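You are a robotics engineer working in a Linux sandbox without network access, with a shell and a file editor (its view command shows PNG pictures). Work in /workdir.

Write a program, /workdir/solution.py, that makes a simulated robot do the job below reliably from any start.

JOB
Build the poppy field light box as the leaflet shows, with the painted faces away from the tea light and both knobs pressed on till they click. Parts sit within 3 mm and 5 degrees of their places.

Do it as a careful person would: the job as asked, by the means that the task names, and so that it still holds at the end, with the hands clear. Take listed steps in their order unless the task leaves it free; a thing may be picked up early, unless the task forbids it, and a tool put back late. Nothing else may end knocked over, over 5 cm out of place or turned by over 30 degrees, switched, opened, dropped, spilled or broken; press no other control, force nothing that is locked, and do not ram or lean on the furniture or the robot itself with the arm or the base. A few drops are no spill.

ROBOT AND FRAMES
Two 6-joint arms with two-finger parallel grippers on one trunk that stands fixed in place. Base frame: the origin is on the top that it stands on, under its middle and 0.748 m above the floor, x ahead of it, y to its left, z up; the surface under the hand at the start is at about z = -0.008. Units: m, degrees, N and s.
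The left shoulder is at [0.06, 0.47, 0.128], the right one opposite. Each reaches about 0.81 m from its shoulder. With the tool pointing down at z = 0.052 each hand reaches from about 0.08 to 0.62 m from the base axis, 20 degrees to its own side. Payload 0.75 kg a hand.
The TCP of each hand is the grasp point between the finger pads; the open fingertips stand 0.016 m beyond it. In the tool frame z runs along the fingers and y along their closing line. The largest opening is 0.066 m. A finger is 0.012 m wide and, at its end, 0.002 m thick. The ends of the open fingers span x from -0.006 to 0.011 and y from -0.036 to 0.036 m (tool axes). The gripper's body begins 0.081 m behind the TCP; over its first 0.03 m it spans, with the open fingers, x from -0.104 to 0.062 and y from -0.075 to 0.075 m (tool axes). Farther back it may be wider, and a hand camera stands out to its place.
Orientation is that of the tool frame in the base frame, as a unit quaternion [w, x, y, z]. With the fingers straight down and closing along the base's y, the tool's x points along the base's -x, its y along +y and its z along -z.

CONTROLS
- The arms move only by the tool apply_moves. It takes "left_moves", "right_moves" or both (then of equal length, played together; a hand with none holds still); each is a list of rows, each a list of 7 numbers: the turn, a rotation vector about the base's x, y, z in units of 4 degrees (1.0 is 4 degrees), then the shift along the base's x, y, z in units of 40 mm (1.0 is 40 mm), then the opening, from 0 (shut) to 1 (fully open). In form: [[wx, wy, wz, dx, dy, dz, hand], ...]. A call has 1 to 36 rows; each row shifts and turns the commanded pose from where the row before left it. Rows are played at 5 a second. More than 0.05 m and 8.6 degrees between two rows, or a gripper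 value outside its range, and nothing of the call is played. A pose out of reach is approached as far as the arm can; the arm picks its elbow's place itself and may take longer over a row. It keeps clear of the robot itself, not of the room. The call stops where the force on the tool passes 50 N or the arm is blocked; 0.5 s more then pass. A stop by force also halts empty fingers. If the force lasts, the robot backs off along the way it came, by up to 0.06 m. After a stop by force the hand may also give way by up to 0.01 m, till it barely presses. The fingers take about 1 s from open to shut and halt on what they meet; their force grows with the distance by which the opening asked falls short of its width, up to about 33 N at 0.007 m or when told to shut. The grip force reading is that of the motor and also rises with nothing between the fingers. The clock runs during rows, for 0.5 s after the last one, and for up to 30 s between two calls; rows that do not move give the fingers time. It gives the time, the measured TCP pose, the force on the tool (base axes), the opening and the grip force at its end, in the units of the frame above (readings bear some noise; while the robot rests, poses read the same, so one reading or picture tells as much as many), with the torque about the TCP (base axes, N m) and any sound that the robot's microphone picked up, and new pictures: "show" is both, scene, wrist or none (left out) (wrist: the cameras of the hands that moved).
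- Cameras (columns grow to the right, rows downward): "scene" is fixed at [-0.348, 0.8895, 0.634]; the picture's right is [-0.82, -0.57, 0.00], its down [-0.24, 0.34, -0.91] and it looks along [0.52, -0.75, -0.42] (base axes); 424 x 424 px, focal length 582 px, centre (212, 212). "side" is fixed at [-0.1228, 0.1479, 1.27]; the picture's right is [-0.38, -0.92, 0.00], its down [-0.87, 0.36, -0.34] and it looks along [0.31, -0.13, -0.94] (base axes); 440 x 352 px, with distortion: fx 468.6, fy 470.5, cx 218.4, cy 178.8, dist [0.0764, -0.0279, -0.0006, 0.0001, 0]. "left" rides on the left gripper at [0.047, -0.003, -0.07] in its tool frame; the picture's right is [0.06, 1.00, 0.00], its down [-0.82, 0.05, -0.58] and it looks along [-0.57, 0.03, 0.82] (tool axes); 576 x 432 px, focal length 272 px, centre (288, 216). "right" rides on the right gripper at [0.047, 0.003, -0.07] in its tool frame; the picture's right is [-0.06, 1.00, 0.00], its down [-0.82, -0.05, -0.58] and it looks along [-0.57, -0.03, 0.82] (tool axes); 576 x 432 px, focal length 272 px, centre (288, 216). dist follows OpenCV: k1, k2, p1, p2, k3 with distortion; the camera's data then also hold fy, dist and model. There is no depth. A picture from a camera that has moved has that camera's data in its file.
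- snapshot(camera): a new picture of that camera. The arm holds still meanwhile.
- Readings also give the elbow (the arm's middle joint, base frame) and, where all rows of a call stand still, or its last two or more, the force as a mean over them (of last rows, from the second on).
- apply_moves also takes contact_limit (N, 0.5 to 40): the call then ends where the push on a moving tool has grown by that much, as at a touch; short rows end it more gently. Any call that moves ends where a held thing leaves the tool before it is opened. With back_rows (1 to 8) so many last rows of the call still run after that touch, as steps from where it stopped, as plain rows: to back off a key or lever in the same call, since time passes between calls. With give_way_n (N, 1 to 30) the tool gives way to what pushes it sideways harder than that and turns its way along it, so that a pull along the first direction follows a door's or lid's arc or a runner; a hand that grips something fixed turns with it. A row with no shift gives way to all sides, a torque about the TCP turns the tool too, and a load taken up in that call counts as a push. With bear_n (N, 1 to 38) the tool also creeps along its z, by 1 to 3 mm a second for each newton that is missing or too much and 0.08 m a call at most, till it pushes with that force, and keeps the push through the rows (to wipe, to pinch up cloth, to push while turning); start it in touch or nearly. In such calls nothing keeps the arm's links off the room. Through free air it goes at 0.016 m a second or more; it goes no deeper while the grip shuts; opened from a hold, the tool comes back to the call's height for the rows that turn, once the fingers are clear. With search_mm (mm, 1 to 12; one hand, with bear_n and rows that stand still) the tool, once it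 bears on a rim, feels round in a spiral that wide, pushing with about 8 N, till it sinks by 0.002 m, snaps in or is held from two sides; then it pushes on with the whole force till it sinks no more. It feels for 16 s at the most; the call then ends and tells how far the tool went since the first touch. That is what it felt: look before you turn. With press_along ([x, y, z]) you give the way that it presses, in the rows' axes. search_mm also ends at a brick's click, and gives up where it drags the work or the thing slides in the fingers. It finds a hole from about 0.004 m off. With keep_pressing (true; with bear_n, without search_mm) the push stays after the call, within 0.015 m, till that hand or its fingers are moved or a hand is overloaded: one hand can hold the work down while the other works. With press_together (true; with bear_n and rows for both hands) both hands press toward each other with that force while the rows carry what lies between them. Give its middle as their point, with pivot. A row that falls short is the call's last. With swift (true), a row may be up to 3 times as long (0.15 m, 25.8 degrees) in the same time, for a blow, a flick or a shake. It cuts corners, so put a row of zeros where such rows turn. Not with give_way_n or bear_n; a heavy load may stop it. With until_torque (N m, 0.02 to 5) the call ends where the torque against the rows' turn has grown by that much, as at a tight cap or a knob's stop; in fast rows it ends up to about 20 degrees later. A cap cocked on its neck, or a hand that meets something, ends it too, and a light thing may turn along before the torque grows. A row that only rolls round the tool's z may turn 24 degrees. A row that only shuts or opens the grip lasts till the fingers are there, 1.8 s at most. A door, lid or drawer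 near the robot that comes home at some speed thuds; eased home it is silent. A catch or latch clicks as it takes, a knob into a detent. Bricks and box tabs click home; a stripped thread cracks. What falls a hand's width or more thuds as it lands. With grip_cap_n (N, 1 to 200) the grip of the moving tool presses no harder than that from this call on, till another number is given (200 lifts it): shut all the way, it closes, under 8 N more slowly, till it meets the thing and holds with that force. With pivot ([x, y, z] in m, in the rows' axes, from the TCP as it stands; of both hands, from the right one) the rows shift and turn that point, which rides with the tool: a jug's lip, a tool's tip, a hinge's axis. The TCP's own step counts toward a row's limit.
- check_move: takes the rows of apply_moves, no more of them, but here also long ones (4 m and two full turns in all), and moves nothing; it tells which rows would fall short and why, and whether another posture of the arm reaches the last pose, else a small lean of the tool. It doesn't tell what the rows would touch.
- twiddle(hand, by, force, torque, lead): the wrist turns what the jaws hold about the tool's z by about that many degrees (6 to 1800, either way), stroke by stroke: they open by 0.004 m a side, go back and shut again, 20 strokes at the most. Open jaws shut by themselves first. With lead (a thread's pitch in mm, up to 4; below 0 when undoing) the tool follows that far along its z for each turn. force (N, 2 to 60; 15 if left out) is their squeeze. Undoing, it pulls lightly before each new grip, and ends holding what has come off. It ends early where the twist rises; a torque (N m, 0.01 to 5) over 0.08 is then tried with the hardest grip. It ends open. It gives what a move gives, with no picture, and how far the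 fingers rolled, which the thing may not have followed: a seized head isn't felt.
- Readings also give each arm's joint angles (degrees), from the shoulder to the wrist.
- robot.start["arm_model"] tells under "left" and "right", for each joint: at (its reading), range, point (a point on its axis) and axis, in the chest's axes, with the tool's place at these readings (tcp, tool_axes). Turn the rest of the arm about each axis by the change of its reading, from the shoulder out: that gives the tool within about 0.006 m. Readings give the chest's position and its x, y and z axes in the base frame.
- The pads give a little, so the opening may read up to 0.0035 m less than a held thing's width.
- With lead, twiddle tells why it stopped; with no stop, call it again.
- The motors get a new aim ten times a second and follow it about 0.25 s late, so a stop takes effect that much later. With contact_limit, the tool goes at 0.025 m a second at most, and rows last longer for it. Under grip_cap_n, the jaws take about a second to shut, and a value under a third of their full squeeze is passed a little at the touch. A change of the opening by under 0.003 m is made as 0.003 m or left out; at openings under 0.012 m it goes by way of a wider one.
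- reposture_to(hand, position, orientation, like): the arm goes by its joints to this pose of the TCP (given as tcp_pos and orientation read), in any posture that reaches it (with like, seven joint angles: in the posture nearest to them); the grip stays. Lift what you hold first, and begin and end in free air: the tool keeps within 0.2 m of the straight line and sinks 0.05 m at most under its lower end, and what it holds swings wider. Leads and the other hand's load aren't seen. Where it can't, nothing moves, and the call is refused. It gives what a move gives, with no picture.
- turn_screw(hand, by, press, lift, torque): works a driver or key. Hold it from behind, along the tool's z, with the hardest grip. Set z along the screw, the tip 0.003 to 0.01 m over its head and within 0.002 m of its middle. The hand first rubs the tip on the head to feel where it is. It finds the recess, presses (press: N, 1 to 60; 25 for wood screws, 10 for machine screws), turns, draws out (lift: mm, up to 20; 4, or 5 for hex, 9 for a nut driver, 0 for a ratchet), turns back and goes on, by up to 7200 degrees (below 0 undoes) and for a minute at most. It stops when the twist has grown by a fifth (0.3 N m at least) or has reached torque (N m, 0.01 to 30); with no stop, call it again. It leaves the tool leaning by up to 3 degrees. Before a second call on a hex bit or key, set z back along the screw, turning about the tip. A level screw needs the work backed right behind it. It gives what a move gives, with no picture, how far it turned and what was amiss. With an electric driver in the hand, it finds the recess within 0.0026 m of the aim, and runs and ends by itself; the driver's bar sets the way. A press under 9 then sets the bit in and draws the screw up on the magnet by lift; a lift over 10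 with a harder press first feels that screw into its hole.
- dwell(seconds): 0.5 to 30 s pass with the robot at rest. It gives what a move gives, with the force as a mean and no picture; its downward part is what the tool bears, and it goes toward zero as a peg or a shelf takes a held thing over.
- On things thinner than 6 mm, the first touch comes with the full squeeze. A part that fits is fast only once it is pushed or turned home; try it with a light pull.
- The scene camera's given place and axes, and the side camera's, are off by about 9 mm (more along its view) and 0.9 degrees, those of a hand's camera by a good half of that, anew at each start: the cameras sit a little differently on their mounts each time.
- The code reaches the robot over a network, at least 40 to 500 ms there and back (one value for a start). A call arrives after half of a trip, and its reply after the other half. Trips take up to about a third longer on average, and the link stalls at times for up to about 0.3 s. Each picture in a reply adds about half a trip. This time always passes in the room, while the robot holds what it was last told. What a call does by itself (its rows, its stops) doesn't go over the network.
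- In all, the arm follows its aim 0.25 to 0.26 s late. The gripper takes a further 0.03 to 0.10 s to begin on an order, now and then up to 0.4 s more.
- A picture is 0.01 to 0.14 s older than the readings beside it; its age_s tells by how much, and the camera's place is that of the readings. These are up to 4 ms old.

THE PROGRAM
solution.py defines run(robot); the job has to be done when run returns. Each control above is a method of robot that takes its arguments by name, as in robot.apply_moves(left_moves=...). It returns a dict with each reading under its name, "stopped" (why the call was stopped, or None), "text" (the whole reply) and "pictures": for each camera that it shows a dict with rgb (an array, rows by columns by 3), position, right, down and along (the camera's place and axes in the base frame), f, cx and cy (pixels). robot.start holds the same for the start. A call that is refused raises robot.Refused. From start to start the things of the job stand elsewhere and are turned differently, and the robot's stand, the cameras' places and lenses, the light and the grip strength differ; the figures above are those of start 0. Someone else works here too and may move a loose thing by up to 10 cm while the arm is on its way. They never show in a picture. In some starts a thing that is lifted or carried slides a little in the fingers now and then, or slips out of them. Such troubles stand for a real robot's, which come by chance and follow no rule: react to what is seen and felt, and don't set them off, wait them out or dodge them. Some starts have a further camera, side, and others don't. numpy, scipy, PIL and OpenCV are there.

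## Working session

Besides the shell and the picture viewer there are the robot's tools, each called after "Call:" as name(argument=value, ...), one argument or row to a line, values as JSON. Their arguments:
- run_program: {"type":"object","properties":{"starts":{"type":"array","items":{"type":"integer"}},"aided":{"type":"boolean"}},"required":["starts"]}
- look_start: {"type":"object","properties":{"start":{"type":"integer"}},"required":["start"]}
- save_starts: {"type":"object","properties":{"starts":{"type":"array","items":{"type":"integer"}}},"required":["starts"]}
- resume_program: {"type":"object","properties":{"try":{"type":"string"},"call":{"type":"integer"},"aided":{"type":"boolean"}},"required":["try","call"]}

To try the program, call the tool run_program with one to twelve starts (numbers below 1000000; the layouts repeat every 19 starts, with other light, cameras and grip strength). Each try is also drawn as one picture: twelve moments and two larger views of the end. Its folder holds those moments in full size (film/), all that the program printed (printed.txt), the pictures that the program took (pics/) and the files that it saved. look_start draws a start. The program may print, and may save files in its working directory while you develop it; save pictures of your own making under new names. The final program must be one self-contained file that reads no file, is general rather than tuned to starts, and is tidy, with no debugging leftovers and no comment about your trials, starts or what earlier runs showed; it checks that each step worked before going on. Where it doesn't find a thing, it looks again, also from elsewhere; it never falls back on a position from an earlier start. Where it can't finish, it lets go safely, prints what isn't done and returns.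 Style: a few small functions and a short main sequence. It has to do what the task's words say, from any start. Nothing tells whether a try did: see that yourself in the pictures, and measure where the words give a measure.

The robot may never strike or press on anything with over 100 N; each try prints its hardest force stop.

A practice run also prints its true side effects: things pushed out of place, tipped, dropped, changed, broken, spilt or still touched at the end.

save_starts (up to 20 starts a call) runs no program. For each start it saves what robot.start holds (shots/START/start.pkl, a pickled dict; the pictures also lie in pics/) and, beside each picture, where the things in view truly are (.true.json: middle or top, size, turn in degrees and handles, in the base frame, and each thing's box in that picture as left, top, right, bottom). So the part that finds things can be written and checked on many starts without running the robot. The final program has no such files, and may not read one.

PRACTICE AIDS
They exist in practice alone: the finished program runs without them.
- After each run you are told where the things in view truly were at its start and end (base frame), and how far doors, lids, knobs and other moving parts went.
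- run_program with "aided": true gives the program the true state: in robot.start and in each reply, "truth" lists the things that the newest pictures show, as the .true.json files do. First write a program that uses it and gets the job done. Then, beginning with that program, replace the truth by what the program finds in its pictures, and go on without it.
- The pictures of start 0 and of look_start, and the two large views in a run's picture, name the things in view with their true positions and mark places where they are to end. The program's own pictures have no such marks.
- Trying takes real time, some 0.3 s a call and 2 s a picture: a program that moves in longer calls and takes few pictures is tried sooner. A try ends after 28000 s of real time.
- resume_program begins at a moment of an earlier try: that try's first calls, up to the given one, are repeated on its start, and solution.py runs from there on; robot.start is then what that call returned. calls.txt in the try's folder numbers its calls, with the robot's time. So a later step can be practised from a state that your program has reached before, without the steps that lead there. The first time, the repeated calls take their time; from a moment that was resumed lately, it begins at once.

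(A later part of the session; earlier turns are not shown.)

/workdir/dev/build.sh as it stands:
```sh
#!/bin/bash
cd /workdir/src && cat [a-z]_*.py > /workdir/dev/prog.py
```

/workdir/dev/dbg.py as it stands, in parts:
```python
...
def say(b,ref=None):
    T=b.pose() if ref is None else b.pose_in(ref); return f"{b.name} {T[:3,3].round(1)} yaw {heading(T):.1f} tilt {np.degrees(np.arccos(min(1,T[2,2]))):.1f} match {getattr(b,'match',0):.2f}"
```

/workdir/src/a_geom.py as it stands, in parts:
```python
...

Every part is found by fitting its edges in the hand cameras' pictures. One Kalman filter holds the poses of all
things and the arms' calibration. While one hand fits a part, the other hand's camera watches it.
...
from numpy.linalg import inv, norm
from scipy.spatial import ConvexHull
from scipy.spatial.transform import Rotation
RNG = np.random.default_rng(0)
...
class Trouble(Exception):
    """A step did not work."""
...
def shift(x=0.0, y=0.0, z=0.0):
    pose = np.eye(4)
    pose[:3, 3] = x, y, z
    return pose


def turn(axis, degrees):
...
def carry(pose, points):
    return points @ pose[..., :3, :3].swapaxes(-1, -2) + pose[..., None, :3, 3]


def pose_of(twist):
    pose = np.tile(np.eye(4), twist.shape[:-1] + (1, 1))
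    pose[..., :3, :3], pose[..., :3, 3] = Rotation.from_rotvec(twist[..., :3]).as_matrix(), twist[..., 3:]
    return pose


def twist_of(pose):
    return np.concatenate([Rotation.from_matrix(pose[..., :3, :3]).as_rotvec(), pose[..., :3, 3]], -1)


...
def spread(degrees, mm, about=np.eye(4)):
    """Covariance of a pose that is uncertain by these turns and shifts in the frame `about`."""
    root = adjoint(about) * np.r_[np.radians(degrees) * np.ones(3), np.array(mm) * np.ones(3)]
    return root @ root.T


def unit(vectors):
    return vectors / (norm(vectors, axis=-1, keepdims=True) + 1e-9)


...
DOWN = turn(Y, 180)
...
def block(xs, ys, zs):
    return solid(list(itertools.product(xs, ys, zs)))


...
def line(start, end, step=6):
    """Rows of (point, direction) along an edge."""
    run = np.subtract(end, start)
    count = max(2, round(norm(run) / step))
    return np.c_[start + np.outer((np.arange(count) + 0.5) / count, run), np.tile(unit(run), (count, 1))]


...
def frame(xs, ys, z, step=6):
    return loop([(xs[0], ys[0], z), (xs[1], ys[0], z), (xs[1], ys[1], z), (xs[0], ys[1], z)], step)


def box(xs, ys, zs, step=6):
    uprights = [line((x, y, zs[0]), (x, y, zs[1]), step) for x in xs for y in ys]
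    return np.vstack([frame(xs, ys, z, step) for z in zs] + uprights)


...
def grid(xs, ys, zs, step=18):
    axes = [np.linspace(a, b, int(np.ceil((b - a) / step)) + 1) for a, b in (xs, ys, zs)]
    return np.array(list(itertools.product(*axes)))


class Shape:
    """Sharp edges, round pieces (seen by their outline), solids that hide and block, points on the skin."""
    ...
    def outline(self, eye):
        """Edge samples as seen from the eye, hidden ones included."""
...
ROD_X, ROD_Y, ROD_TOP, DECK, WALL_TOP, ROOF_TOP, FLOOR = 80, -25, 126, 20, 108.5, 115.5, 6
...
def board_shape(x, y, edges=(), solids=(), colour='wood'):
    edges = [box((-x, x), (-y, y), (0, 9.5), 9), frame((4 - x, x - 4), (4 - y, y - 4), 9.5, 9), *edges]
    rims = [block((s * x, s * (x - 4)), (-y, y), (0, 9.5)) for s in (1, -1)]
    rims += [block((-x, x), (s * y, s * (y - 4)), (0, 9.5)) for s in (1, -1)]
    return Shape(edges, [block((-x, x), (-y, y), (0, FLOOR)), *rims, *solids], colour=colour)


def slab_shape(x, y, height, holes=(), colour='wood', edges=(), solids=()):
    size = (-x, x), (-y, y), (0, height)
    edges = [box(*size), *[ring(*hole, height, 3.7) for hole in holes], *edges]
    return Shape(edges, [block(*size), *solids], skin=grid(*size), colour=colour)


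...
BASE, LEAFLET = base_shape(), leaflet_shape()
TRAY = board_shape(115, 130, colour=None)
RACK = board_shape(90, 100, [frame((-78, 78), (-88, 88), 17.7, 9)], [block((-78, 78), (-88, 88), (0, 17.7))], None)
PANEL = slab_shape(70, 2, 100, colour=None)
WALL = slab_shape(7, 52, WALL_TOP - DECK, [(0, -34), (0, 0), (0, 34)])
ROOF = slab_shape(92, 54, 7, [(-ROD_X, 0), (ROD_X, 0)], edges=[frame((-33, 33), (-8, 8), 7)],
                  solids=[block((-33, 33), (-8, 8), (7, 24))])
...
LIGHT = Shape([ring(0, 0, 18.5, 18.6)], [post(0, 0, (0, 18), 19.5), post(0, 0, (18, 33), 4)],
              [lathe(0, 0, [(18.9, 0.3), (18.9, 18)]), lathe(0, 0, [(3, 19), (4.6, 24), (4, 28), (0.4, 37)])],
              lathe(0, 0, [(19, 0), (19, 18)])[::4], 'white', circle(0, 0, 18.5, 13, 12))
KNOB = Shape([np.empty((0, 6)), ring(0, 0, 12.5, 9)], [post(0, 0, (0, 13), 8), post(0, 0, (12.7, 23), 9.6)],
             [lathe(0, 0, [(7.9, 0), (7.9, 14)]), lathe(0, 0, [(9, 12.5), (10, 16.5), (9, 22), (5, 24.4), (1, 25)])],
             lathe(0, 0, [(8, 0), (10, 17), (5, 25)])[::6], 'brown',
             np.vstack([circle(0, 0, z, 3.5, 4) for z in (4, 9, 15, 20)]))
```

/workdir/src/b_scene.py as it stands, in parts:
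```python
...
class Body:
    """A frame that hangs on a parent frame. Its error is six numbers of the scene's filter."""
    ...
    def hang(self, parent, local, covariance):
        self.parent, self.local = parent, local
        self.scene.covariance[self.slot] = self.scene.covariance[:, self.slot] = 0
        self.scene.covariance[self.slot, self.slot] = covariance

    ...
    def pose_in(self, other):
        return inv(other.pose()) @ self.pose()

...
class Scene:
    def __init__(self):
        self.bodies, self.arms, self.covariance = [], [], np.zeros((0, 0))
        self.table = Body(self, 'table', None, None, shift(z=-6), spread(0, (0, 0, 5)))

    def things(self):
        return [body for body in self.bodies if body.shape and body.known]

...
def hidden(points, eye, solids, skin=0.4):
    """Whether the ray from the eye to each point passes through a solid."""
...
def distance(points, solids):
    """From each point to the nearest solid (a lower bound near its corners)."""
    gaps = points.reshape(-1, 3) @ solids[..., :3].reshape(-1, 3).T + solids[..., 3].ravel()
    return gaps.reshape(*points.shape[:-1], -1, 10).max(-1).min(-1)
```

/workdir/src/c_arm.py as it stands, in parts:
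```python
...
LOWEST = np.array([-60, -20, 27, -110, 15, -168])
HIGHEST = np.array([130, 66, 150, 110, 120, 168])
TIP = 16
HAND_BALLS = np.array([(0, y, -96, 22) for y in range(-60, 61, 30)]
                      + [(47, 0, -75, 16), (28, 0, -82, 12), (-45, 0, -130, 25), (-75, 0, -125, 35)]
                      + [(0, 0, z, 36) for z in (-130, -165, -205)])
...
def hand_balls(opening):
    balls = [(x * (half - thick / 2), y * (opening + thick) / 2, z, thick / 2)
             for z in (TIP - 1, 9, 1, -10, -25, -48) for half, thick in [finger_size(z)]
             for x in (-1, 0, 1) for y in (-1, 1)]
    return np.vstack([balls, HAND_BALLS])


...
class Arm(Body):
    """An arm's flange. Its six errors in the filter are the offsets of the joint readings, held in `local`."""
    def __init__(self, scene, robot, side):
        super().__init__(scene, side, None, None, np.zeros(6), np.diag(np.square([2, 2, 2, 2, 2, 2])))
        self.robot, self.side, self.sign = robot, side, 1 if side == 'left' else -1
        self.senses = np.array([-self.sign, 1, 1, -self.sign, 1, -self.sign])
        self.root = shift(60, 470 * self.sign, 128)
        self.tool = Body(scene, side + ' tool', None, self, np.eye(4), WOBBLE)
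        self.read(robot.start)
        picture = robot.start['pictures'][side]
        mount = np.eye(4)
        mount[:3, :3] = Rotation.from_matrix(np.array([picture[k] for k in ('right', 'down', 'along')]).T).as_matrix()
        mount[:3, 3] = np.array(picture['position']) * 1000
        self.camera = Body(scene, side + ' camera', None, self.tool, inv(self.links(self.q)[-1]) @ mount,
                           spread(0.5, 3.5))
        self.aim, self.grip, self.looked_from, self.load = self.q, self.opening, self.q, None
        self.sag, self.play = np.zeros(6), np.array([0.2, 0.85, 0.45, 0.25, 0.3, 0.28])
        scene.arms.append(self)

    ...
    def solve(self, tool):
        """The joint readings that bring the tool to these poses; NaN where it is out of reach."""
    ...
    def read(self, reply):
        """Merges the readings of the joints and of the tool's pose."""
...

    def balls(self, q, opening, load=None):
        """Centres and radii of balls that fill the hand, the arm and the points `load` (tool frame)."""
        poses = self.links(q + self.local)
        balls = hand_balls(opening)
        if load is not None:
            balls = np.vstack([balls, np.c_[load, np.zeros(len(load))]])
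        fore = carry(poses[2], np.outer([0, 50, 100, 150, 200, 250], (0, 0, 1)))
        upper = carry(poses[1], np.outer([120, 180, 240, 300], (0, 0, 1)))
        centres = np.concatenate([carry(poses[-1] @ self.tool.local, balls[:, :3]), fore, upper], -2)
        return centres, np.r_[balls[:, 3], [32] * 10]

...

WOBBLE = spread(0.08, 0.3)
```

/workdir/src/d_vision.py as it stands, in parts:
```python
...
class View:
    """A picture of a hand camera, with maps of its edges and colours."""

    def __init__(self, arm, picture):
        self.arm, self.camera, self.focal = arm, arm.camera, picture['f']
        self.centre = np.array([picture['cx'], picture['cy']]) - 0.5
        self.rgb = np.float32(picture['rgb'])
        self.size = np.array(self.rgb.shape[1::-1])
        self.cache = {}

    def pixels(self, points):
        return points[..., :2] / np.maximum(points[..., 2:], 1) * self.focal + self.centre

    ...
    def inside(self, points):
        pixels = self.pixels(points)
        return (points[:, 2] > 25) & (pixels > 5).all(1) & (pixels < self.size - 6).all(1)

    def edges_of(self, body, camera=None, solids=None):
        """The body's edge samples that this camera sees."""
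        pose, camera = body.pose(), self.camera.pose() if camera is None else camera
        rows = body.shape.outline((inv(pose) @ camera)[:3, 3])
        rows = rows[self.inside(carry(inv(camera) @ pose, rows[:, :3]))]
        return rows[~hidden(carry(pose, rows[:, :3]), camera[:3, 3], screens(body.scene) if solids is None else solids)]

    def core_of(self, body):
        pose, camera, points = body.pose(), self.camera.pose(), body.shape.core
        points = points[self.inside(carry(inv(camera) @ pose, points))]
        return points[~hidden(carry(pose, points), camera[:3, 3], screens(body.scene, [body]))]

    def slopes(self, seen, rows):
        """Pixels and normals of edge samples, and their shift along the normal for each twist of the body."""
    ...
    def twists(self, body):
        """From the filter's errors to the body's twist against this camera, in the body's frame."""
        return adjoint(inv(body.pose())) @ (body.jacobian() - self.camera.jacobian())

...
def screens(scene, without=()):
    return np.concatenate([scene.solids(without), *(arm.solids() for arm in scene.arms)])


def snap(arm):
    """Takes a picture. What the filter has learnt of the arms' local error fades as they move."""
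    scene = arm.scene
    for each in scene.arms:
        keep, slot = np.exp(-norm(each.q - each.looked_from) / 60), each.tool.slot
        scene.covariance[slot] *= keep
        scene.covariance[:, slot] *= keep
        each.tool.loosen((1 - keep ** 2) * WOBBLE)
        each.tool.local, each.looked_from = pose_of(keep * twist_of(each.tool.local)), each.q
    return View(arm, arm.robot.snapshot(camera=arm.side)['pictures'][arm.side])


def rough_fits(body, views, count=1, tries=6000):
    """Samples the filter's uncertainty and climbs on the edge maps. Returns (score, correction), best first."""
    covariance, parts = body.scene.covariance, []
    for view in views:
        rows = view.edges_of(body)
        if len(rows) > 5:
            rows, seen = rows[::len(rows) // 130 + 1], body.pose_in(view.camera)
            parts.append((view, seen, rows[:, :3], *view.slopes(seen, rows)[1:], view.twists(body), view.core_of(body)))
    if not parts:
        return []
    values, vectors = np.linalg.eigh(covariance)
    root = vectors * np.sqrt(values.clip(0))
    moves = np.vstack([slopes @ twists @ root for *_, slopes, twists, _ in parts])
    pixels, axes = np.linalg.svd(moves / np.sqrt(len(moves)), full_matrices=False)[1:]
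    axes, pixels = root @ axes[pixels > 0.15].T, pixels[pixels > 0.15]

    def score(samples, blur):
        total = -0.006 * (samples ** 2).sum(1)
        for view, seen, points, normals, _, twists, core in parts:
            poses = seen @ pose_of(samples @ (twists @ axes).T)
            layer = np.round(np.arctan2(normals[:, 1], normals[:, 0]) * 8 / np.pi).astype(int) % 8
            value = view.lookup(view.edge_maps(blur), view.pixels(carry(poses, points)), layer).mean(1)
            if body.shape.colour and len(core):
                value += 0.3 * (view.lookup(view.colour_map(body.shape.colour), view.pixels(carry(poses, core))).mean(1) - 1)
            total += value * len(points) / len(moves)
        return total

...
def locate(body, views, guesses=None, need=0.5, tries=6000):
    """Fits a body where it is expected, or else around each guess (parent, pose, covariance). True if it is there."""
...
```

```bash
cd /workdir
cd src; python - <<'E'
import re
s=open('a_geom.py').read()
s=s.replace("WALL = slab_shape(7, 52, WALL_TOP - DECK, [(0, -34), (0, 0), (0, 34)])","WALL = slab_shape(52, 7, WALL_TOP - DECK, [(-34, 0), (0, 0), (34, 0)])")
s=s.replace("""RACK = board_shape(90, 100, [frame((-78, 78), (-88, 88), 17.7, 9)], [block((-78, 78), (-88, 88), (0, 17.7))], None)
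""","""SLOTS = 36 * np.arange(-2, 3)
RACK = board_shape(90, 100, [frame((-78, 78), (-88, 88), 17.7, 9)], [block((-78, 78), (-88, 88), (0, 17.7))], None)
FULL_RACK = Shape([RACK.edges, *[box((-70, 70), (y - 2, y + 2), (FLOOR, FLOOR + 100)) for y in SLOTS]],
                  [*RACK.solids, *[block((-70, 70), (y - 2, y + 2), (FLOOR, FLOOR + 100)) for y in SLOTS]], colour=None)
""")
open('a_geom.py','w').write(s)
s=open('d_vision.py').read()
s=s.replace("""            total += value * len(points) / len(moves)
""","""            for twin in twins:
                apart = carry(poses, body.shape.middle[None]) - carry(twin.pose_in(view.camera), body.shape.middle[None])
                value -= norm(apart[:, 0], axis=1) < 14
            total += value * len(points) / len(moves)
""")
s=s.replace("""    axes, pixels = root @ axes[pixels > 0.15].T, pixels[pixels > 0.15]
""","""    axes, pixels = root @ axes[pixels > 0.15].T, pixels[pixels > 0.15]
    twins = [other for other in body.scene.things() if other.shape is body.shape and other is not body]
""")
s=s.replace("""    def __init__(self, arm, picture):
        self.arm, self.camera, self.focal = arm, arm.camera, picture['f']
        self.centre = np.array([picture['cx'], picture['cy']]) - 0.5
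""","""    def __init__(self, arm, picture):
        self.arm, self.camera, self.focal, self.q = arm, arm.camera, picture['f'], arm.q
        self.centre = np.array([picture['cx'], picture['cy']]) - 0.5
""")
s=s.replace("""    def edges_of(self, body, camera=None, solids=None):
        \"\"\"The body's edge samples that this camera sees.\"\"\"
        pose, camera = body.pose(), self.camera.pose() if camera is None else camera
        rows = body.shape.outline((inv(pose) @ camera)[:3, 3])
        rows = rows[self.inside(carry(inv(camera) @ pose, rows[:, :3]))]
        return rows[~hidden(carry(pose, rows[:, :3]), camera[:3, 3], screens(body.scene) if solids is None else solids)]

    def core_of(self, body):
        pose, camera, points = body.pose(), self.camera.pose(), body.shape.core
        points = points[self.inside(carry(inv(camera) @ pose, points))]
        return points[~hidden(carry(pose, points), camera[:3, 3], screens(body.scene, [body]))]
""","""    def sees(self, points, without=()):
        camera = self.camera.pose()
        seen = self.inside(carry(inv(camera), points))
        seen[seen] = ~hidden(points[seen], camera[:3, 3], screens(self.arm.scene, without))
        return seen

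    def edges_of(self, body):
        rows = body.shape.outline(self.camera.pose_in(body)[:3, 3])
        return rows[self.sees(carry(body.pose(), rows[:, :3]))]

    def core_of(self, body):
        return body.shape.core[self.sees(carry(body.pose(), body.shape.core), [body])]
""")
s=s.replace("""    return View(arm, arm.robot.snapshot(camera=arm.side)['pictures'][arm.side])
""","""    return View(arm, arm.robot.snapshot(camera=arm.side)['pictures'][arm.side])


def information(view, bodies):
    \"\"\"How much a picture from the camera's present place would tell about the bodies.\"\"\"
    rows = [view.slopes(body.pose_in(view.camera), view.edges_of(body))[2] @ view.twists(body) for body in bodies]
    rows = np.vstack([slopes / max(1, len(slopes) / 100) ** 0.25 for slopes in rows])
    return np.linalg.slogdet(np.eye(rows.shape[1]) + rows.T @ rows @ view.arm.scene.covariance)[1]
""")
open('d_vision.py','w').write(s)
s=open('c_arm.py').read()
s=s.replace("self.aim, self.grip, self.looked_from, self.load = self.q, self.opening, self.q, None","self.aim, self.grip, self.looked_from, self.load, self.claims = self.q, self.opening, self.q, None, []")
s=s.replace("""    def balls(self, q, opening, load=None):
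        \"\"\"Centres and radii of balls that fill the hand, the arm and the points `load` (tool frame).\"\"\"""","""    def other(self):
        return self.scene.arms[self is self.scene.arms[0]]

    def balls(self, q, opening, laden=True):
        \"\"\"Centres and radii of balls that fill the hand, its load and the arm.\"\"\"""")
s=s.replace("""        if load is not None:
            balls = np.vstack([balls, np.c_[load, np.zeros(len(load))]])
""","""        if self.load and laden:
            balls = np.vstack([balls, np.pad(carry(self.load.local, self.load.shape.skin), ((0, 0), (0, 1)))])
""")
s=s.replace("return np.vstack([balls, HAND_BALLS])","return np.vstack([balls, HAND_BALLS + (0, 0, 0, 5)])").replace("[32] * 10","[36] * 10")
s=s.replace("\n\nWOBBLE = spread(0.08, 0.3)\n","").replace("TIP = 16\n","TIP = 16\nWOBBLE = spread(0.08, 0.3)\n")
open('c_arm.py','w').write(s)
s=open('b_scene.py').read()
s=s.replace("self.bodies, self.arms, self.covariance = [], [], np.zeros((0, 0))","self.bodies, self.arms, self.covariance, self.unseen = [], [], np.zeros((0, 0)), []")
open('b_scene.py','w').write(s)
E
cat > e_motion.py <<'E'


# ---------------------------------------------------------------- motion

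ROOM = np.array([block((-900, 1500), (-1500, 1500), (-500, 0)), block((-400, 40), (-45, 45), (0, 900)),
                 block((-400, 58), (-58, 58), (0, 75)), block((-900, 1500), (-1500, -553), (0, 1500)),
                 block((-900, 1500), (553, 1500), (0, 1500)), block((130, 600), (400, 600), (0, 55)),
                 block((130, 600), (-600, -400), (0, 55))])
CRUISE = 150


def clearance(arm, q, opening, without=(), laden=True):
    """The least gap between the arm, in each of the postures q, and everything else."""
    scene, other = arm.scene, arm.other()
    centres, radii = arm.balls(q, opening, laden)
    solids = np.concatenate([scene.solids([arm.load, other.load, *without]), ROOM @ inv(scene.table.pose()), *scene.unseen])
    low, high = centres.reshape(-1, 3).min(0), centres.reshape(-1, 3).max(0)
    nearest = (solids[..., :3] * np.where(solids[..., :3] > 0, low, high)).sum(-1) + solids[..., 3]
    gaps = (distance(centres, solids[nearest.max(1) <= max(80, nearest.max(1).min())]) - radii).min(-1)
    far_centres, far_radii = other.balls(np.array([other.q, *other.claims]), other.grip)
    far_centres, far_radii = far_centres.reshape(-1, 3), np.tile(far_radii, len(far_centres))
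    apart = (cdist(centres.reshape(-1, 3), far_centres) - far_radii).min(1).reshape(centres.shape[:-1])
    return np.minimum(gaps, (apart - radii).min(-1) - 8)


def strain(q):
    """A cost that grows towards the joints' limits, and is infinite beyond them."""
    slack = np.minimum(q - LOWEST, HIGHEST - q)
    cost = (np.maximum(0, 1 - slack / (10, 10, 25, 25, 25, 20)) ** 2).sum(-1) * 2
    return np.where((slack >= 0).all(-1), cost, np.inf)


def route(arm, goal, opening):
    """Postures that lead to the goal clear of everything: two trees grown towards each other, then cut short."""
    ends = np.array([arm.q, goal])
    margin = min(11, clearance(arm, ends, opening).min() - 1.5)
    weights = np.array([1, 1, 0.8, 0.5, 0.5, 0.3])

    def free(a, b):
        return clearance(arm, np.linspace(a, b, int(norm((a - b) * weights) / 1.5) + 2), opening).min() > margin

    trees = [[ends[0]]], [[ends[1]]]
    way = list(ends) if free(*ends) else None
    for attempt in range(0 if way else 700):
        middle = ends[0] + RNG.uniform(-0.1, 1.1) * (ends[1] - ends[0])
        via = np.clip(middle + RNG.standard_normal(6) * min(30, 6 + attempt / 6) / weights ** 0.5, LOWEST, HIGHEST)
        if clearance(arm, via[None], opening)[0] > margin:
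            branches = [min(tree, key=lambda branch: norm((branch[-1] - via) * weights)) for tree in trees]
            reached = [free(branch[-1], via) for branch in branches]
            if all(reached):
                way = branches[0] + [via] + branches[1][::-1]
                break
            for tree, branch in itertools.compress(zip(trees, branches), reached):
                tree.append(branch + [via])
    if way is None:
        raise Trouble(f'no free way for the {arm.side} arm')
    for _ in range(20 * (len(way) > 2)):
        i, j = np.sort(RNG.choice(len(way) - 1, 2, replace=False))
        a, b = [way[k] + RNG.random() * (way[k + 1] - way[k]) for k in (i, j)]
        if free(a, b):
            way = way[:i + 1] + [a, b] + way[j + 1:]
    return np.array(way)


def eased(count):
    return (1 - np.cos(np.linspace(0, np.pi, int(count) + 2)[1:])) / 2


def travel(arm, goal, grip=None):
    way = route(arm, goal, arm.opening if grip is None else max(grip, arm.opening))
    marks = np.r_[0, np.cumsum(norm(np.diff(way, axis=0) / (2.6, 2.6, 3, 5, 4.5, 5.5), axis=1) + 1e-6)]
    at = eased(marks[-1] * (1.25 if arm.load else 1) + 1) * marks[-1]
    arm.follow(np.stack([np.interp(at, marks, angles) for angles in way.T], 1), grip)


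def glide(arm, tool, step=12, grip=None, free=True):
    """Moves the tool along a straight line."""
    start = arm.tool.pose()
    twist = twist_of(inv(start) @ tool)
    shares = eased(max(norm(twist[3:]) / step, np.degrees(norm(twist[:3])) / 3))
    path = arm.solve(start @ pose_of(np.outer(shares, twist)))
    if not (path[:, 2] > LOWEST[2] - 9).all() or abs(np.diff([arm.q, *path], axis=0)).max() > 25:
        raise Trouble(f'out of the {arm.side} arm\'s reach')
    return arm.follow(path, grip, free)


def settle(arm, tool, points, tolerance, rounds=7):
    """Trims the joints till these points of the tool frame are in place, above all sideways. Returns the miss."""
    scale = np.tile((1, 1, 0.25), len(points))
    for attempt in range(rounds + 1):
        now = carry(arm.tool.pose(), points)
        miss = (carry(tool, points) - now) * (1, 1, 0.25)
        if norm(miss, axis=1).max() < tolerance or attempt == rounds:
            return norm(miss, axis=1).max()
        screws = arm.screws(arm.q + arm.local)
        rows = np.vstack([np.cross(screws[:3].T, point).T + screws[3:] for point in now]) * scale[:, None]
        rows = np.vstack([rows, screws[:3] * 35])
        wanted = np.r_[miss.ravel(), Rotation.from_matrix((tool @ inv(arm.tool.pose()))[:3, :3]).as_rotvec() * 35]
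        choices = []
        for used in itertools.product((0, 1), repeat=6):
            step = np.linalg.lstsq(rows * used, wanted, rcond=None)[0]
            choices.append((norm(rows @ step - wanted) ** 2 + (norm(rows * used, axis=0) ** 2).sum() * 0.05 ** 2, step))
        arm.follow([arm.q + min(choices, key=lambda choice: choice[0])[1]])


def rise(arm, height):
    """Raises the tool straight up by that much, or as far as the arm reaches with ease."""
    tools = np.array([shift(z=z) for z in np.linspace(0, max(height, 0), 21)]) @ arm.tool.pose()
    fine = np.isfinite(strain(arm.solve(tools)))
    fine[:3] = True
    glide(arm, tools[np.cumprod(fine).sum() - 1])


def park(arm):
    rest = arm.solve(shift(215, 330 * arm.sign, 290) @ turn(Z, -35 * arm.sign) @ DOWN)
    if abs(rest - arm.q).max() > 6:
        travel(arm, rest, 66)


def look(arm, target, merit, distances=(190, 300), elevations=(15, 85), count=40):
    """Takes a picture of the target from the place, among many tried, that has the highest merit."""
    bearing, elevation, away, high, flip = RNG.uniform((0, elevations[0], distances[0], -3, 0),
                                                       (360, elevations[1], distances[1], 22, 1.3), (900, 5)).T
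    cameras = shift(*target) @ turn(Z, bearing) @ turn(Y, 90 + elevation) @ turn(Z, np.where(flip < 1, 90, -90))
    cameras[:, :3, 3] -= cameras[:, :3, 2] * away[:, None]
    options = arm.solve(cameras @ turn(X, -high) @ inv(arm.camera.local))
    options = options[strain(options) < 1.2][:400]
    if len(options):
        options = options[clearance(arm, options, 66) > 15][:count]
    blank, here, merits = View(arm, arm.robot.start['pictures'][arm.side]), (arm.q, arm.opening), []
    for arm.q in options:
        arm.opening = 66
        merits.append(merit(blank) - norm(arm.q - here[0]) / 400)
    arm.q, arm.opening = here
    for best in np.argsort(merits)[::-1][:3]:
        try:
            travel(arm, options[best], 66)
            return snap(arm)
        except Trouble:
            continue
    raise Trouble(f'no place for the {arm.side} camera')
E
sed -i 's/^from scipy.spatial import ConvexHull/from scipy.optimize import linear_sum_assignment\nfrom scipy.spatial import ConvexHull\nfrom scipy.spatial.distance import cdist/' a_geom.py
cat > f_survey.py <<'E'


# ---------------------------------------------------------------- finding things

PAINTS = {'blue': (35, 70, 135), 'purple': (65, 45, 105), 'yellow': (150, 115, 35), 'red': (130, 40, 50),
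          'green': (35, 80, 45)}
PALE = 150, 130, 100
FLAT = spread((0, 0, 0.25), (0.4, 0.4, 0))


class Kit(Scene):
    """The robot and the things of the job."""

    def __init__(self, robot):
        super().__init__()
        self.left, self.right = Arm(self, robot, 'left'), Arm(self, robot, 'right')
        self.base, self.tray = Body(self, 'base', BASE), Body(self, 'parts board', TRAY)
        self.rack, self.leaflet = Body(self, 'panel rack', FULL_RACK), Body(self, 'leaflet', LEAFLET)
        self.light, self.roof = Body(self, 'tea light', LIGHT), Body(self, 'roof', ROOF)
        self.panels = [Body(self, 'panel', PANEL) for _ in SLOTS]
        self.walls = [Body(self, 'side wall', WALL) for _ in range(2)]
        self.knobs = [Body(self, 'knob', KNOB) for _ in range(2)]

    def ground(self, point):
        """The height of the table, or of the parts board's floor, under a point."""
        over = self.tray.known and (abs(carry(inv(self.tray.local), np.array([point]))[0, :2]) < (113, 128)).all()
        return FLOOR if over else 0


def guesses_for(kit, body, spots, reach):
    """The ways in which a thing may stand or lie around these spots."""
    yaws = {BASE: range(0, 360, 20), LEAFLET: [-90], TRAY: [-100, -80], FULL_RACK: [-100, -80],
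            LIGHT: [0], KNOB: [0]}.get(body.shape, range(0, 180, 20))
    rests = [turn(Z, yaw) for yaw in yaws]
    if body.shape is KNOB:
        rests += [turn(Z, yaw) @ shift(-12, 0, 8) @ turn(Y, 83.2) for yaw in range(0, 360, 30)]
    small = body.shape.skin is not None
    return [(kit.table, shift(x, y, kit.ground((x, y, 0)) * small) @ rest,
             spread((0, 0, 9), (reach, reach, 0), inv(rest) @ shift(z=rest[2, 3])))
            for x, y in spots for rest in rests]


def spot(kit, body, view, spots, reach):
    """Searches one picture for a thing, and sets it down on what lies under it."""
    if not locate(body, [view], guesses_for(kit, body, spots, reach)):
        return False
    if body.shape.skin is not None:
        middle = carry(body.local, body.shape.middle[None])[0]
        lift = kit.ground(middle) - round(carry(body.local, body.shape.skin)[:, 2].min() / FLOOR) * FLOOR
        if lift:
            body.known = False
            return locate(body, [view], [(kit.table, shift(z=lift) @ body.local, spread((0, 0, 3), (5, 5, 0), inv(body.local)))])
    return True


def track(kit, views, bodies):
    """Refits those of the bodies that the pictures show well. Returns the ones that were not in their place."""
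    shown = [body for body in bodies if body.known and sum(len(view.edges_of(body)) for view in views) > 30]
    return [body for body in shown if not locate(body, views)]


def find(kit, arm, bodies, centre, size, looks=4):
    """Looks over a region, from a new side each time, till all these things are found."""
    spots = grid(*[(c - s / 2, c + s / 2) for c, s in zip(centre, size)], (0, 0), 110)[:, :2]
    cover = grid(*[(c - s / 2 - 50, c + s / 2 + 50) for c, s in zip(centre, size)], (10, 10), 25)
    fresh = np.ones(len(cover))
    for _ in range(looks):
        view = look(arm, (*centre, 20), lambda view: 12 * fresh @ view.sees(cover) / fresh.sum(), (260, 380), (45, 85))
        fresh[view.sees(cover)] *= 0.4
        track(kit, [view], [kit.base, kit.tray, kit.rack])
        for body in bodies:
            if not body.known:
                spot(kit, body, view, spots, 35)
        if all(body.known for body in bodies):
            return True
    return False


def study(kit, arm, bodies, **where):
    """One more picture, from where it tells most about these things and about the arm itself."""
    target = carry(bodies[0].pose(), bodies[0].shape.middle[None])[0]
    view = look(arm, target, lambda view: information(view, bodies), **where)
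    return view, track(kit, [view], bodies)


def name_panels(kit):
    """Tells the panels apart by the paint on their top bars, and turns each one's -y to its painted face."""
    bars = {side: np.array([(x, 2.2 * side, 95.5) for x in range(-50, 51, 5)]) for side in (-1, 1)}
    references = unit(np.log(np.array([*PAINTS.values(), PALE]) + 15.0) @ np.eye(3)) * 0 + chroma(np.array([*PAINTS.values(), PALE]))
    seen = {(panel, side): [] for panel in kit.panels for side in bars}
    costs = np.full((5, 2, 5), 9.0)

    def shown(view, panel, side):
        points = carry(panel.pose(), bars[side])
        return points[view.sees(points) & (unit(view.camera.pose()[:3, 3] - points) @ panel.pose()[:3, 1] * side > 0.3)]

    def merit(view):
        return sum(min(len(shown(view, *face)), 12) / 6 for face, colours in seen.items()
                   if len(colours) < 8 and costs[kit.panels.index(face[0])].min() > 1) + sum(
            len(shown(view, panel, -1)) for panel in kit.panels) / 100

    for _ in range(5):
        view = look(kit.left, kit.rack.pose()[:3, 3] + (0, 0, 80), merit, (190, 290), (25, 65))
        track(kit, [view], [kit.rack, *kit.panels, kit.base])
        for (panel, side), colours in seen.items():
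            x, y = np.round(view.pixels(carry(inv(view.camera.pose()), shown(view, panel, side)))).astype(int).T
            colours += list(view.rgb[y, x])
            if len(colours) > 4:
                misses = norm(references - np.median(chroma(np.array(colours)), 0), axis=1)
                costs[kit.panels.index(panel), int(side > 0)] = 9 if misses.argmin() == 5 else misses[:5]
        rows, paints = linear_sum_assignment(costs.min(1))
        if costs.min(1)[rows, paints].max() < 1:
            for panel, paint, cost in zip(kit.panels, paints, costs):
                panel.name = list(PAINTS)[paint] + ' panel'
                panel.hang(kit.rack, panel.local @ turn(Z, 180 * cost[:, paint].argmin()), spread(0.3, 0.3))
            kit.panels = [kit.panels[i] for i in np.argsort(paints)]
            return
    raise Trouble('the panels could not be told apart')


def chroma(colours):
    logs = np.log(colours + 15.0)
    return logs - logs.mean(1, keepdims=True)


def survey(kit):
    """Finds everything, calibrating both arms on the way."""
    kit.unseen = [[block((60, 520), (-420, 420), (0, 135)), block((400, 700), (-300, 300), (0, 270))]]
    for arm in kit.arms:
        glide(arm, shift(*np.clip(arm.tool.pose()[:3, 3], (0, -400, 250), (320, 400, 400))) @ DOWN)
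        park(arm)
    for arm, body, centre, size in ((kit.right, kit.base, (240, 0), (110, 0)), (kit.right, kit.leaflet, (430, 0), (0, 0)),
                                    (kit.right, kit.tray, (290, -240), (100, 0)), (kit.left, kit.rack, (280, 220), (100, 0))):
        park(arm.other())
        if not find(kit, arm, [body], centre, size):
            raise Trouble(f'the {body.name} was not found')
        for _ in range(2):
            study(kit, arm, [body, kit.base] if body is not kit.base else [body])
    kit.rack.shape = RACK
    for panel, y in zip(kit.panels, SLOTS):
        panel.hang(kit.rack, shift(0, y, FLOOR), spread(0.3, 0.3))
        panel.known = True
    study(kit, kit.left, [kit.base])
    name_panels(kit)
    park(kit.left)
    find(kit, kit.right, [kit.roof, *kit.walls, kit.light, *kit.knobs], kit.tray.local[:2, 3], (110, 110), 3)
    kit.unseen = []
    park(kit.right)
E
cat > z_main.py <<'E'


def run(robot):
    kit = Kit(robot)
    survey(kit)
E
sed -i 's/references = unit(np.log.*+ chroma(/references = chroma(/' f_survey.py
cd ../dev; ./build.sh
cat > wrap.py <<'E'
"""dev wrapper: logs calls and the state at each picture"""
import sys,time,pickle,traceback,importlib,os
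sys.path.insert(0,'/workdir/dev')
import numpy as np, prog, dbg
from prog import *
T0=time.time(); C0=time.process_time()
class Log:
    def __init__(s,robot): s._r=robot; s.start=robot.start; s.Refused=robot.Refused; s.n=0; s.clock=0; s.pics=0
    def __getattr__(s,name):
        if name.startswith('_'): raise AttributeError(name)
        f=getattr(s._r,name)
        def g(**kw):
            o=f(**kw); s.n+=1; s.clock=o.get('clock',s.clock); s.pics+=name=='snapshot'
            extra=[l for l in o['text'].split('\n') if l and not l.startswith(('left','right','clock','chest','hardest','stops so'))] if name!='snapshot' else []
            if extra: out('   !',s.n,extra)
            CALLS.append((s.n,name,kw,{k:v for k,v in o.items() if k!='pictures'})); return o
        return g
CALLS=[]; R=None; F=None; EV=[0]
def out(*a,show=False):
    print(*a,file=F,flush=True)
    if show: print(*a)
class Pk(pickle.Pickler):
    def persistent_id(s,o):
        if isinstance(o,Log): return 'robot'
        if isinstance(o,Shape): return next(k for k,v in vars(prog).items() if v is o)
class Un(pickle.Unpickler):
    robot=None
    def persistent_load(s,k): return s.robot if k=='robot' else getattr(prog,k)
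def dump(fn,o):
    with open(fn,'wb') as f: Pk(f).dump(o)
def load(fn,robot=None):
    u=Un(open(fn,'rb')); u.robot=robot; return u.load()
prog.View.__getstate__=lambda s:{**s.__dict__,'cache':{},'rgb':s.rgb.astype(np.uint8)}
prog.View.__setstate__=lambda s,d:s.__dict__.update(d,rgb=np.float32(d['rgb']))
def hook(name,after=None,before=None):
    f=getattr(prog,name)
    def g(*a,**k):
        x=before(*a,**k) if before else None
        r=f(*a,**k)
        if after: after(r,x,*a,**k)
        return r
    setattr(prog,name,g)
def b_locate(body,views,guesses=None,*a,**k):
    EV[0]+=1; dump(f'ev{EV[0]:03d}.pkl',(body,views,guesses,a,k)); return time.process_time()
def a_locate(r,t,body,views,guesses=None,*a,**k):
    out(f'  ev{EV[0]:03d} c{R.n}','+'.join(v.arm.side[0] for v in views),'G%d'%len(guesses) if guesses else '','ok ' if r else 'BAD',dbg.say(body,body.parent),'on',body.parent and body.parent.name,'n',[len(v.edges_of(body)) for v in views],f'{time.process_time()-t:.1f}s')
def setup(robot):
    global R,F
    R=Log(robot); F=open('dev.txt','w')
    hook('locate',a_locate,b_locate)
    hook('settle',lambda r,n,*a,**k: out(f'  settle {r:.2f} in {R.n-n}'),lambda *a,**k:R.n)
    hook('travel',lambda r,x,arm,goal,*a,**k: out(f'  travel c{R.n}',arm.side,arm.q.round(0),'err',(arm.q-goal).round(1)))
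    ini=Trouble.__init__
    Trouble.__init__=lambda s,m:(out('  TROUBLE',R.n,m),ini(s,m))[0]
    return R
def finish():
    pickle.dump(CALLS,open('calls.pkl','wb')); out(f'calls {R.n} pics {R.pics} sim {R.clock:.0f} real {time.time()-T0:.0f} cpu {time.process_time()-C0:.0f}',show=True)
E
cat > ../solution.py <<'E'
import sys; sys.path.insert(0,'/workdir/dev')
from wrap import *
def run(robot):
    R=setup(robot)
    try:
        kit=Kit(R)
        try: prog.survey(kit)
        finally:
            dump(f'state{R.n}.pkl',kit)
            for b in kit.things(): out(dbg.say(b))
            for a in kit.arms: out(a.local,a.sag,a.play)
    except Exception: out(traceback.format_exc(),show=True)
    finish()
E
cat > t2.py <<'E'
from dbg import *
import time
class R:
    start=pickle.load(open('/workdir/shots/0/start.pkl','rb'))
    def snapshot(s,camera): return s.start
kit=Kit(R()); a=kit.right
print(a.q,a.solve(a.tool.pose()))
def follow(s,path,grip=None,free=True): s.q=path[-1]; print('move',s.side,len(path),s.q,s.tool.pose()[:3,3],s.camera.pose()[:3,2])
Arm.follow=follow
t=time.time()
try: survey(kit)
except Trouble as e: print(e)
print(time.time()-t)
E
python t2.py
```

```text
[ 51.27  13.44  67.5    0.   100.    51.02] [ 51.27  13.44  67.5    0.   100.    51.02]
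move left 7 [49.93  8.95 74.41 -0.   96.64 49.93] [320.   160.86 250.  ] [ 0.57  0.03 -0.82]
move left 21 [ 42.09 -27.14 104.17  -0.   102.98   7.09] [215. 330. 290.] [ 0.49 -0.3  -0.82]
move right 1 [51.64 12.25 69.19 -0.   98.56 51.64] [ 320.   -141.51  253.41] [ 0.57 -0.03 -0.82]
move right 23 [ 42.09 -27.14 104.17  -0.   102.98   7.09] [ 215. -330.  290.] [ 0.49  0.3  -0.82]
move right 20 [72.63  1.13 79.44 -1.13 94.41  8.91] [ 176.95 -109.13  277.02] [ 0.32  0.56 -0.76]
move right 8 [79.76  6.37 74.84 -7.32 90.46 37.48] [159.34 -63.13 269.36] [ 0.57  0.45 -0.69]
move right 9 [72.25 21.2  65.3   3.57 98.45 32.52] [184.44 -40.91 205.78] [ 0.39  0.29 -0.87]
move right 7 [74.58  9.9  73.17 -2.95 91.27 23.84] [183.76 -59.96 250.93] [ 0.45  0.48 -0.75]
the base was not found
14.213060140609741
```

```bash
cd /workdir; sed -i 's/shift(215, 330 \* arm.sign, 290)/shift(280, 300 * arm.sign, 270)/' src/e_motion.py; dev/build.sh; cd dev; python t2.py | head -4
```

```text
[ 51.27  13.44  67.5    0.   100.    51.02] [ 51.27  13.44  67.5    0.   100.    51.02]
move left 7 [49.93  8.95 74.41 -0.   96.64 49.93] [320.   160.86 250.  ] [ 0.57  0.03 -0.82]
move left 17 [ 37.69 -15.01  98.04  -0.    96.97   2.69] [280. 300. 270.] [ 0.49 -0.3  -0.82]
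move right 1 [51.64 12.25 69.19 -0.   98.56 51.64] [ 320.   -141.51  253.41] [ 0.57 -0.03 -0.82]
```

Call:
run_program(
  starts=[2,5,7],
)

```text
start 2: the program ran to its end; ended at 153 s after 43 calls; force stops 0; side effects: none; picture: runs/006_start2/film.png
truly, at the start (base frame, m): grooved base middle [0.262, -0.038, 0.061], turned 0.0 degrees; green grass panel middle [0.356, 0.171, 0.054], turned -98.0 degrees; red poppy panel middle [0.249, 0.186, 0.054], turned -98.0 degrees; yellow wheat panel middle [0.392, 0.166, 0.054], turned -98.0 degrees; purple hill panel middle [0.321, 0.176, 0.054], turned -98.0 degrees; blue sky panel middle [0.285, 0.181, 0.054], turned -98.0 degrees; side wall middle [0.365, -0.19, 0.048], turned -96.0 degrees; side wall middle [0.359, -0.242, 0.048], turned -96.0 degrees; case roof middle [0.22, -0.256, 0.016], turned -96.0 degrees; electric tea light middle [0.358, -0.299, 0.022], turned -61.0 degrees; dark wooden knob middle [0.305, -0.311, 0.013], turned -173.0 degrees; dark wooden knob middle [0.312, -0.349, 0.016], turned -96.0 degrees; cut-out board middle [0.321, 0.176, 0.007], turned -98.0 degrees; light box leaflet middle [0.56, -0.046, 0.13], turned -95.0 degrees; case parts board middle [0.288, -0.264, 0.006], turned -96.0 degrees; yellow t-shirt middle [0.437, 0.399, 0.02], its own corners (two of the hem, then the upper outer ends) [[0.405, 0.355, -0.001], [0.381, 0.418, -0.001], [0.414, 0.45, -0.001], [0.496, 0.313, -0.001]], the middle of its top edge [0.433, 0.428, 0.028], 29% lying open
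truly, at the end (base frame, m): grooved base middle [0.262, -0.038, 0.061], turned 0.0 degrees; green grass panel middle [0.356, 0.171, 0.054], turned -98.0 degrees; red poppy panel middle [0.249, 0.186, 0.054], turned -98.0 degrees; yellow wheat panel middle [0.392, 0.166, 0.054], turned -98.0 degrees; purple hill panel middle [0.321, 0.176, 0.054], turned -98.0 degrees; blue sky panel middle [0.285, 0.181, 0.054], turned -98.0 degrees; side wall middle [0.365, -0.19, 0.048], turned -96.0 degrees; side wall middle [0.359, -0.242, 0.048], turned -96.0 degrees; case roof middle [0.22, -0.256, 0.016], turned -96.0 degrees; electric tea light middle [0.358, -0.299, 0.022], turned -61.0 degrees; dark wooden knob middle [0.305, -0.311, 0.013], turned -173.0 degrees; dark wooden knob middle [0.312, -0.349, 0.016], turned -96.0 degrees; case parts board middle [0.288, -0.264, 0.006], turned -96.0 degrees; cut-out board middle [0.321, 0.176, 0.007], turned -98.0 degrees; yellow t-shirt middle [0.437, 0.399, 0.02], its own corners (two of the hem, then the upper outer ends) [[0.405, 0.355, -0.001], [0.381, 0.418, -0.001], [0.414, 0.45, -0.001], [0.496, 0.313, -0.001]], the middle of its top edge [0.433, 0.428, 0.028], 29% lying open; napkin middle [0.36, -0.485, 0.025], its own corners [[0.384, -0.408, 0.0], [0.451, -0.545, 0.005], [0.314, -0.582, -0.002], [0.234, -0.425, -0.002]], 31% lying open
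calls 43 pics 15 sim 153 real 140 cpu 20

start 5: the program ran to its end; ended at 188 s after 45 calls; force stops 0; side effects: none; picture: runs/006_start5/film.png
truly, at the start (base frame, m): grooved base middle [0.315, 0.007, 0.057], turned 88.0 degrees; green grass panel middle [0.317, 0.227, 0.05], turned -90.0 degrees; red poppy panel middle [0.209, 0.228, 0.05], turned -90.0 degrees; yellow wheat panel middle [0.353, 0.227, 0.05], turned -90.0 degrees; purple hill panel middle [0.281, 0.227, 0.05], turned -90.0 degrees; blue sky panel middle [0.245, 0.228, 0.05], turned -90.0 degrees; side wall middle [0.367, -0.143, 0.045], turned -90.0 degrees; side wall middle [0.367, -0.195, 0.045], turned -90.0 degrees; case roof middle [0.231, -0.224, 0.013], turned -90.0 degrees; electric tea light middle [0.393, -0.28, 0.019], turned -90.0 degrees; dark wooden knob middle [0.333, -0.253, 0.013], turned -90.0 degrees; dark wooden knob middle [0.333, -0.307, 0.013], turned -90.0 degrees; case parts board middle [0.299, -0.225, 0.002], turned -90.0 degrees; cut-out board middle [0.281, 0.227, 0.003], turned -90.0 degrees; light box leaflet middle [0.547, -0.005, 0.127], turned -90.0 degrees; napkin middle [0.395, -0.436, 0.022], its own corners [[0.411, -0.357, -0.003], [0.492, -0.486, 0.002], [0.359, -0.538, -0.005], [0.264, -0.39, -0.005]], 31% lying open
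truly, at the end (base frame, m): grooved base middle [0.315, 0.007, 0.057], turned 88.0 degrees; green grass panel middle [0.317, 0.227, 0.05], turned -90.0 degrees; red poppy panel middle [0.209, 0.228, 0.05], turned -90.0 degrees; yellow wheat panel middle [0.353, 0.227, 0.05], turned -90.0 degrees; purple hill panel middle [0.281, 0.227, 0.05], turned -90.0 degrees; blue sky panel middle [0.245, 0.228, 0.05], turned -90.0 degrees; side wall middle [0.367, -0.143, 0.045], turned -90.0 degrees; side wall middle [0.367, -0.195, 0.045], turned -90.0 degrees; case roof middle [0.231, -0.224, 0.013], turned -90.0 degrees; electric tea light middle [0.393, -0.28, 0.019], turned -90.0 degrees; dark wooden knob middle [0.333, -0.253, 0.013], turned -90.0 degrees; dark wooden knob middle [0.333, -0.307, 0.013], turned -90.0 degrees; cut-out board middle [0.281, 0.227, 0.003], turned -90.0 degrees; case parts board middle [0.299, -0.225, 0.002], turned -90.0 degrees; napkin middle [0.395, -0.436, 0.022], its own corners [[0.411, -0.357, -0.003], [0.492, -0.486, 0.002], [0.359, -0.538, -0.005], [0.264, -0.39, -0.005]], 31% lying open; yellow t-shirt middle [0.376, 0.45, 0.017], its own corners (two of the hem, then the upper outer ends) [[0.348, 0.403, -0.004], [0.318, 0.463, -0.004], [0.347, 0.498, -0.005], [0.443, 0.371, -0.005]], the middle of its top edge [0.368, 0.479, 0.024], 29% lying open
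calls 45 pics 15 sim 188 real 172 cpu 25

start 7: the program ran to its end; ended at 186 s after 47 calls; force stops 0; side effects: none; picture: runs/006_start7/film.png
truly, at the start (base frame, m): grooved base middle [0.224, 0.042, 0.053], turned -13.0 degrees; green grass panel middle [0.251, 0.258, 0.046], turned -89.0 degrees; red poppy panel middle [0.143, 0.255, 0.046], turned -89.0 degrees; yellow wheat panel middle [0.287, 0.259, 0.046], turned -89.0 degrees; purple hill panel middle [0.215, 0.257, 0.046], turned -89.0 degrees; blue sky panel middle [0.179, 0.256, 0.046], turned -89.0 degrees; side wall middle [0.321, -0.132, 0.04], turned -88.0 degrees; side wall middle [0.323, -0.184, 0.04], turned -88.0 degrees; case roof middle [0.188, -0.219, 0.009], turned -88.0 degrees; electric tea light middle [0.343, -0.285, 0.015], turned -173.0 degrees; dark wooden knob middle [0.273, -0.229, 0.006], turned -176.0 degrees; dark wooden knob middle [0.294, -0.297, 0.009], turned -88.0 degrees; light box leaflet middle [0.49, 0.031, 0.123], turned -88.0 degrees; case parts board middle [0.256, -0.217, -0.002], turned -88.0 degrees; cut-out board middle [0.215, 0.257, -0.001], turned -89.0 degrees; napkin middle [0.361, -0.424, 0.018], its own corners [[0.374, -0.344, -0.008], [0.462, -0.469, -0.003], [0.331, -0.527, -0.01], [0.229, -0.384, -0.009]], 31% lying open
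truly, at the end (base frame, m): grooved base middle [0.224, 0.042, 0.053], turned -13.0 degrees; green grass panel middle [0.251, 0.258, 0.046], turned -89.0 degrees; red poppy panel middle [0.143, 0.255, 0.046], turned -89.0 degrees; yellow wheat panel middle [0.287, 0.259, 0.046], turned -89.0 degrees; purple hill panel middle [0.215, 0.257, 0.046], turned -89.0 degrees; blue sky panel middle [0.179, 0.256, 0.046], turned -89.0 degrees; side wall middle [0.321, -0.132, 0.04], turned -88.0 degrees; side wall middle [0.323, -0.184, 0.04], turned -88.0 degrees; case roof middle [0.188, -0.219, 0.009], turned -88.0 degrees; electric tea light middle [0.343, -0.285, 0.015], turned -173.0 degrees; dark wooden knob middle [0.273, -0.229, 0.006], turned -176.0 degrees; dark wooden knob middle [0.294, -0.297, 0.009], turned -88.0 degrees; cut-out board middle [0.215, 0.257, -0.001], turned -89.0 degrees; case parts board middle [0.256, -0.217, -0.002], turned -88.0 degrees; napkin middle [0.361, -0.424, 0.018], its own corners [[0.374, -0.344, -0.008], [0.462, -0.469, -0.003], [0.331, -0.527, -0.01], [0.229, -0.384, -0.009]], 31% lying open; yellow t-shirt middle [0.301, 0.461, 0.012], its own corners (two of the hem, then the upper outer ends) [[0.276, 0.412, -0.008], [0.243, 0.472, -0.008], [0.27, 0.508, -0.009], [0.372, 0.386, -0.009]], the middle of its top edge [0.292, 0.49, 0.02], 29% lying open
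calls 47 pics 16 sim 186 real 169 cpu 21
```

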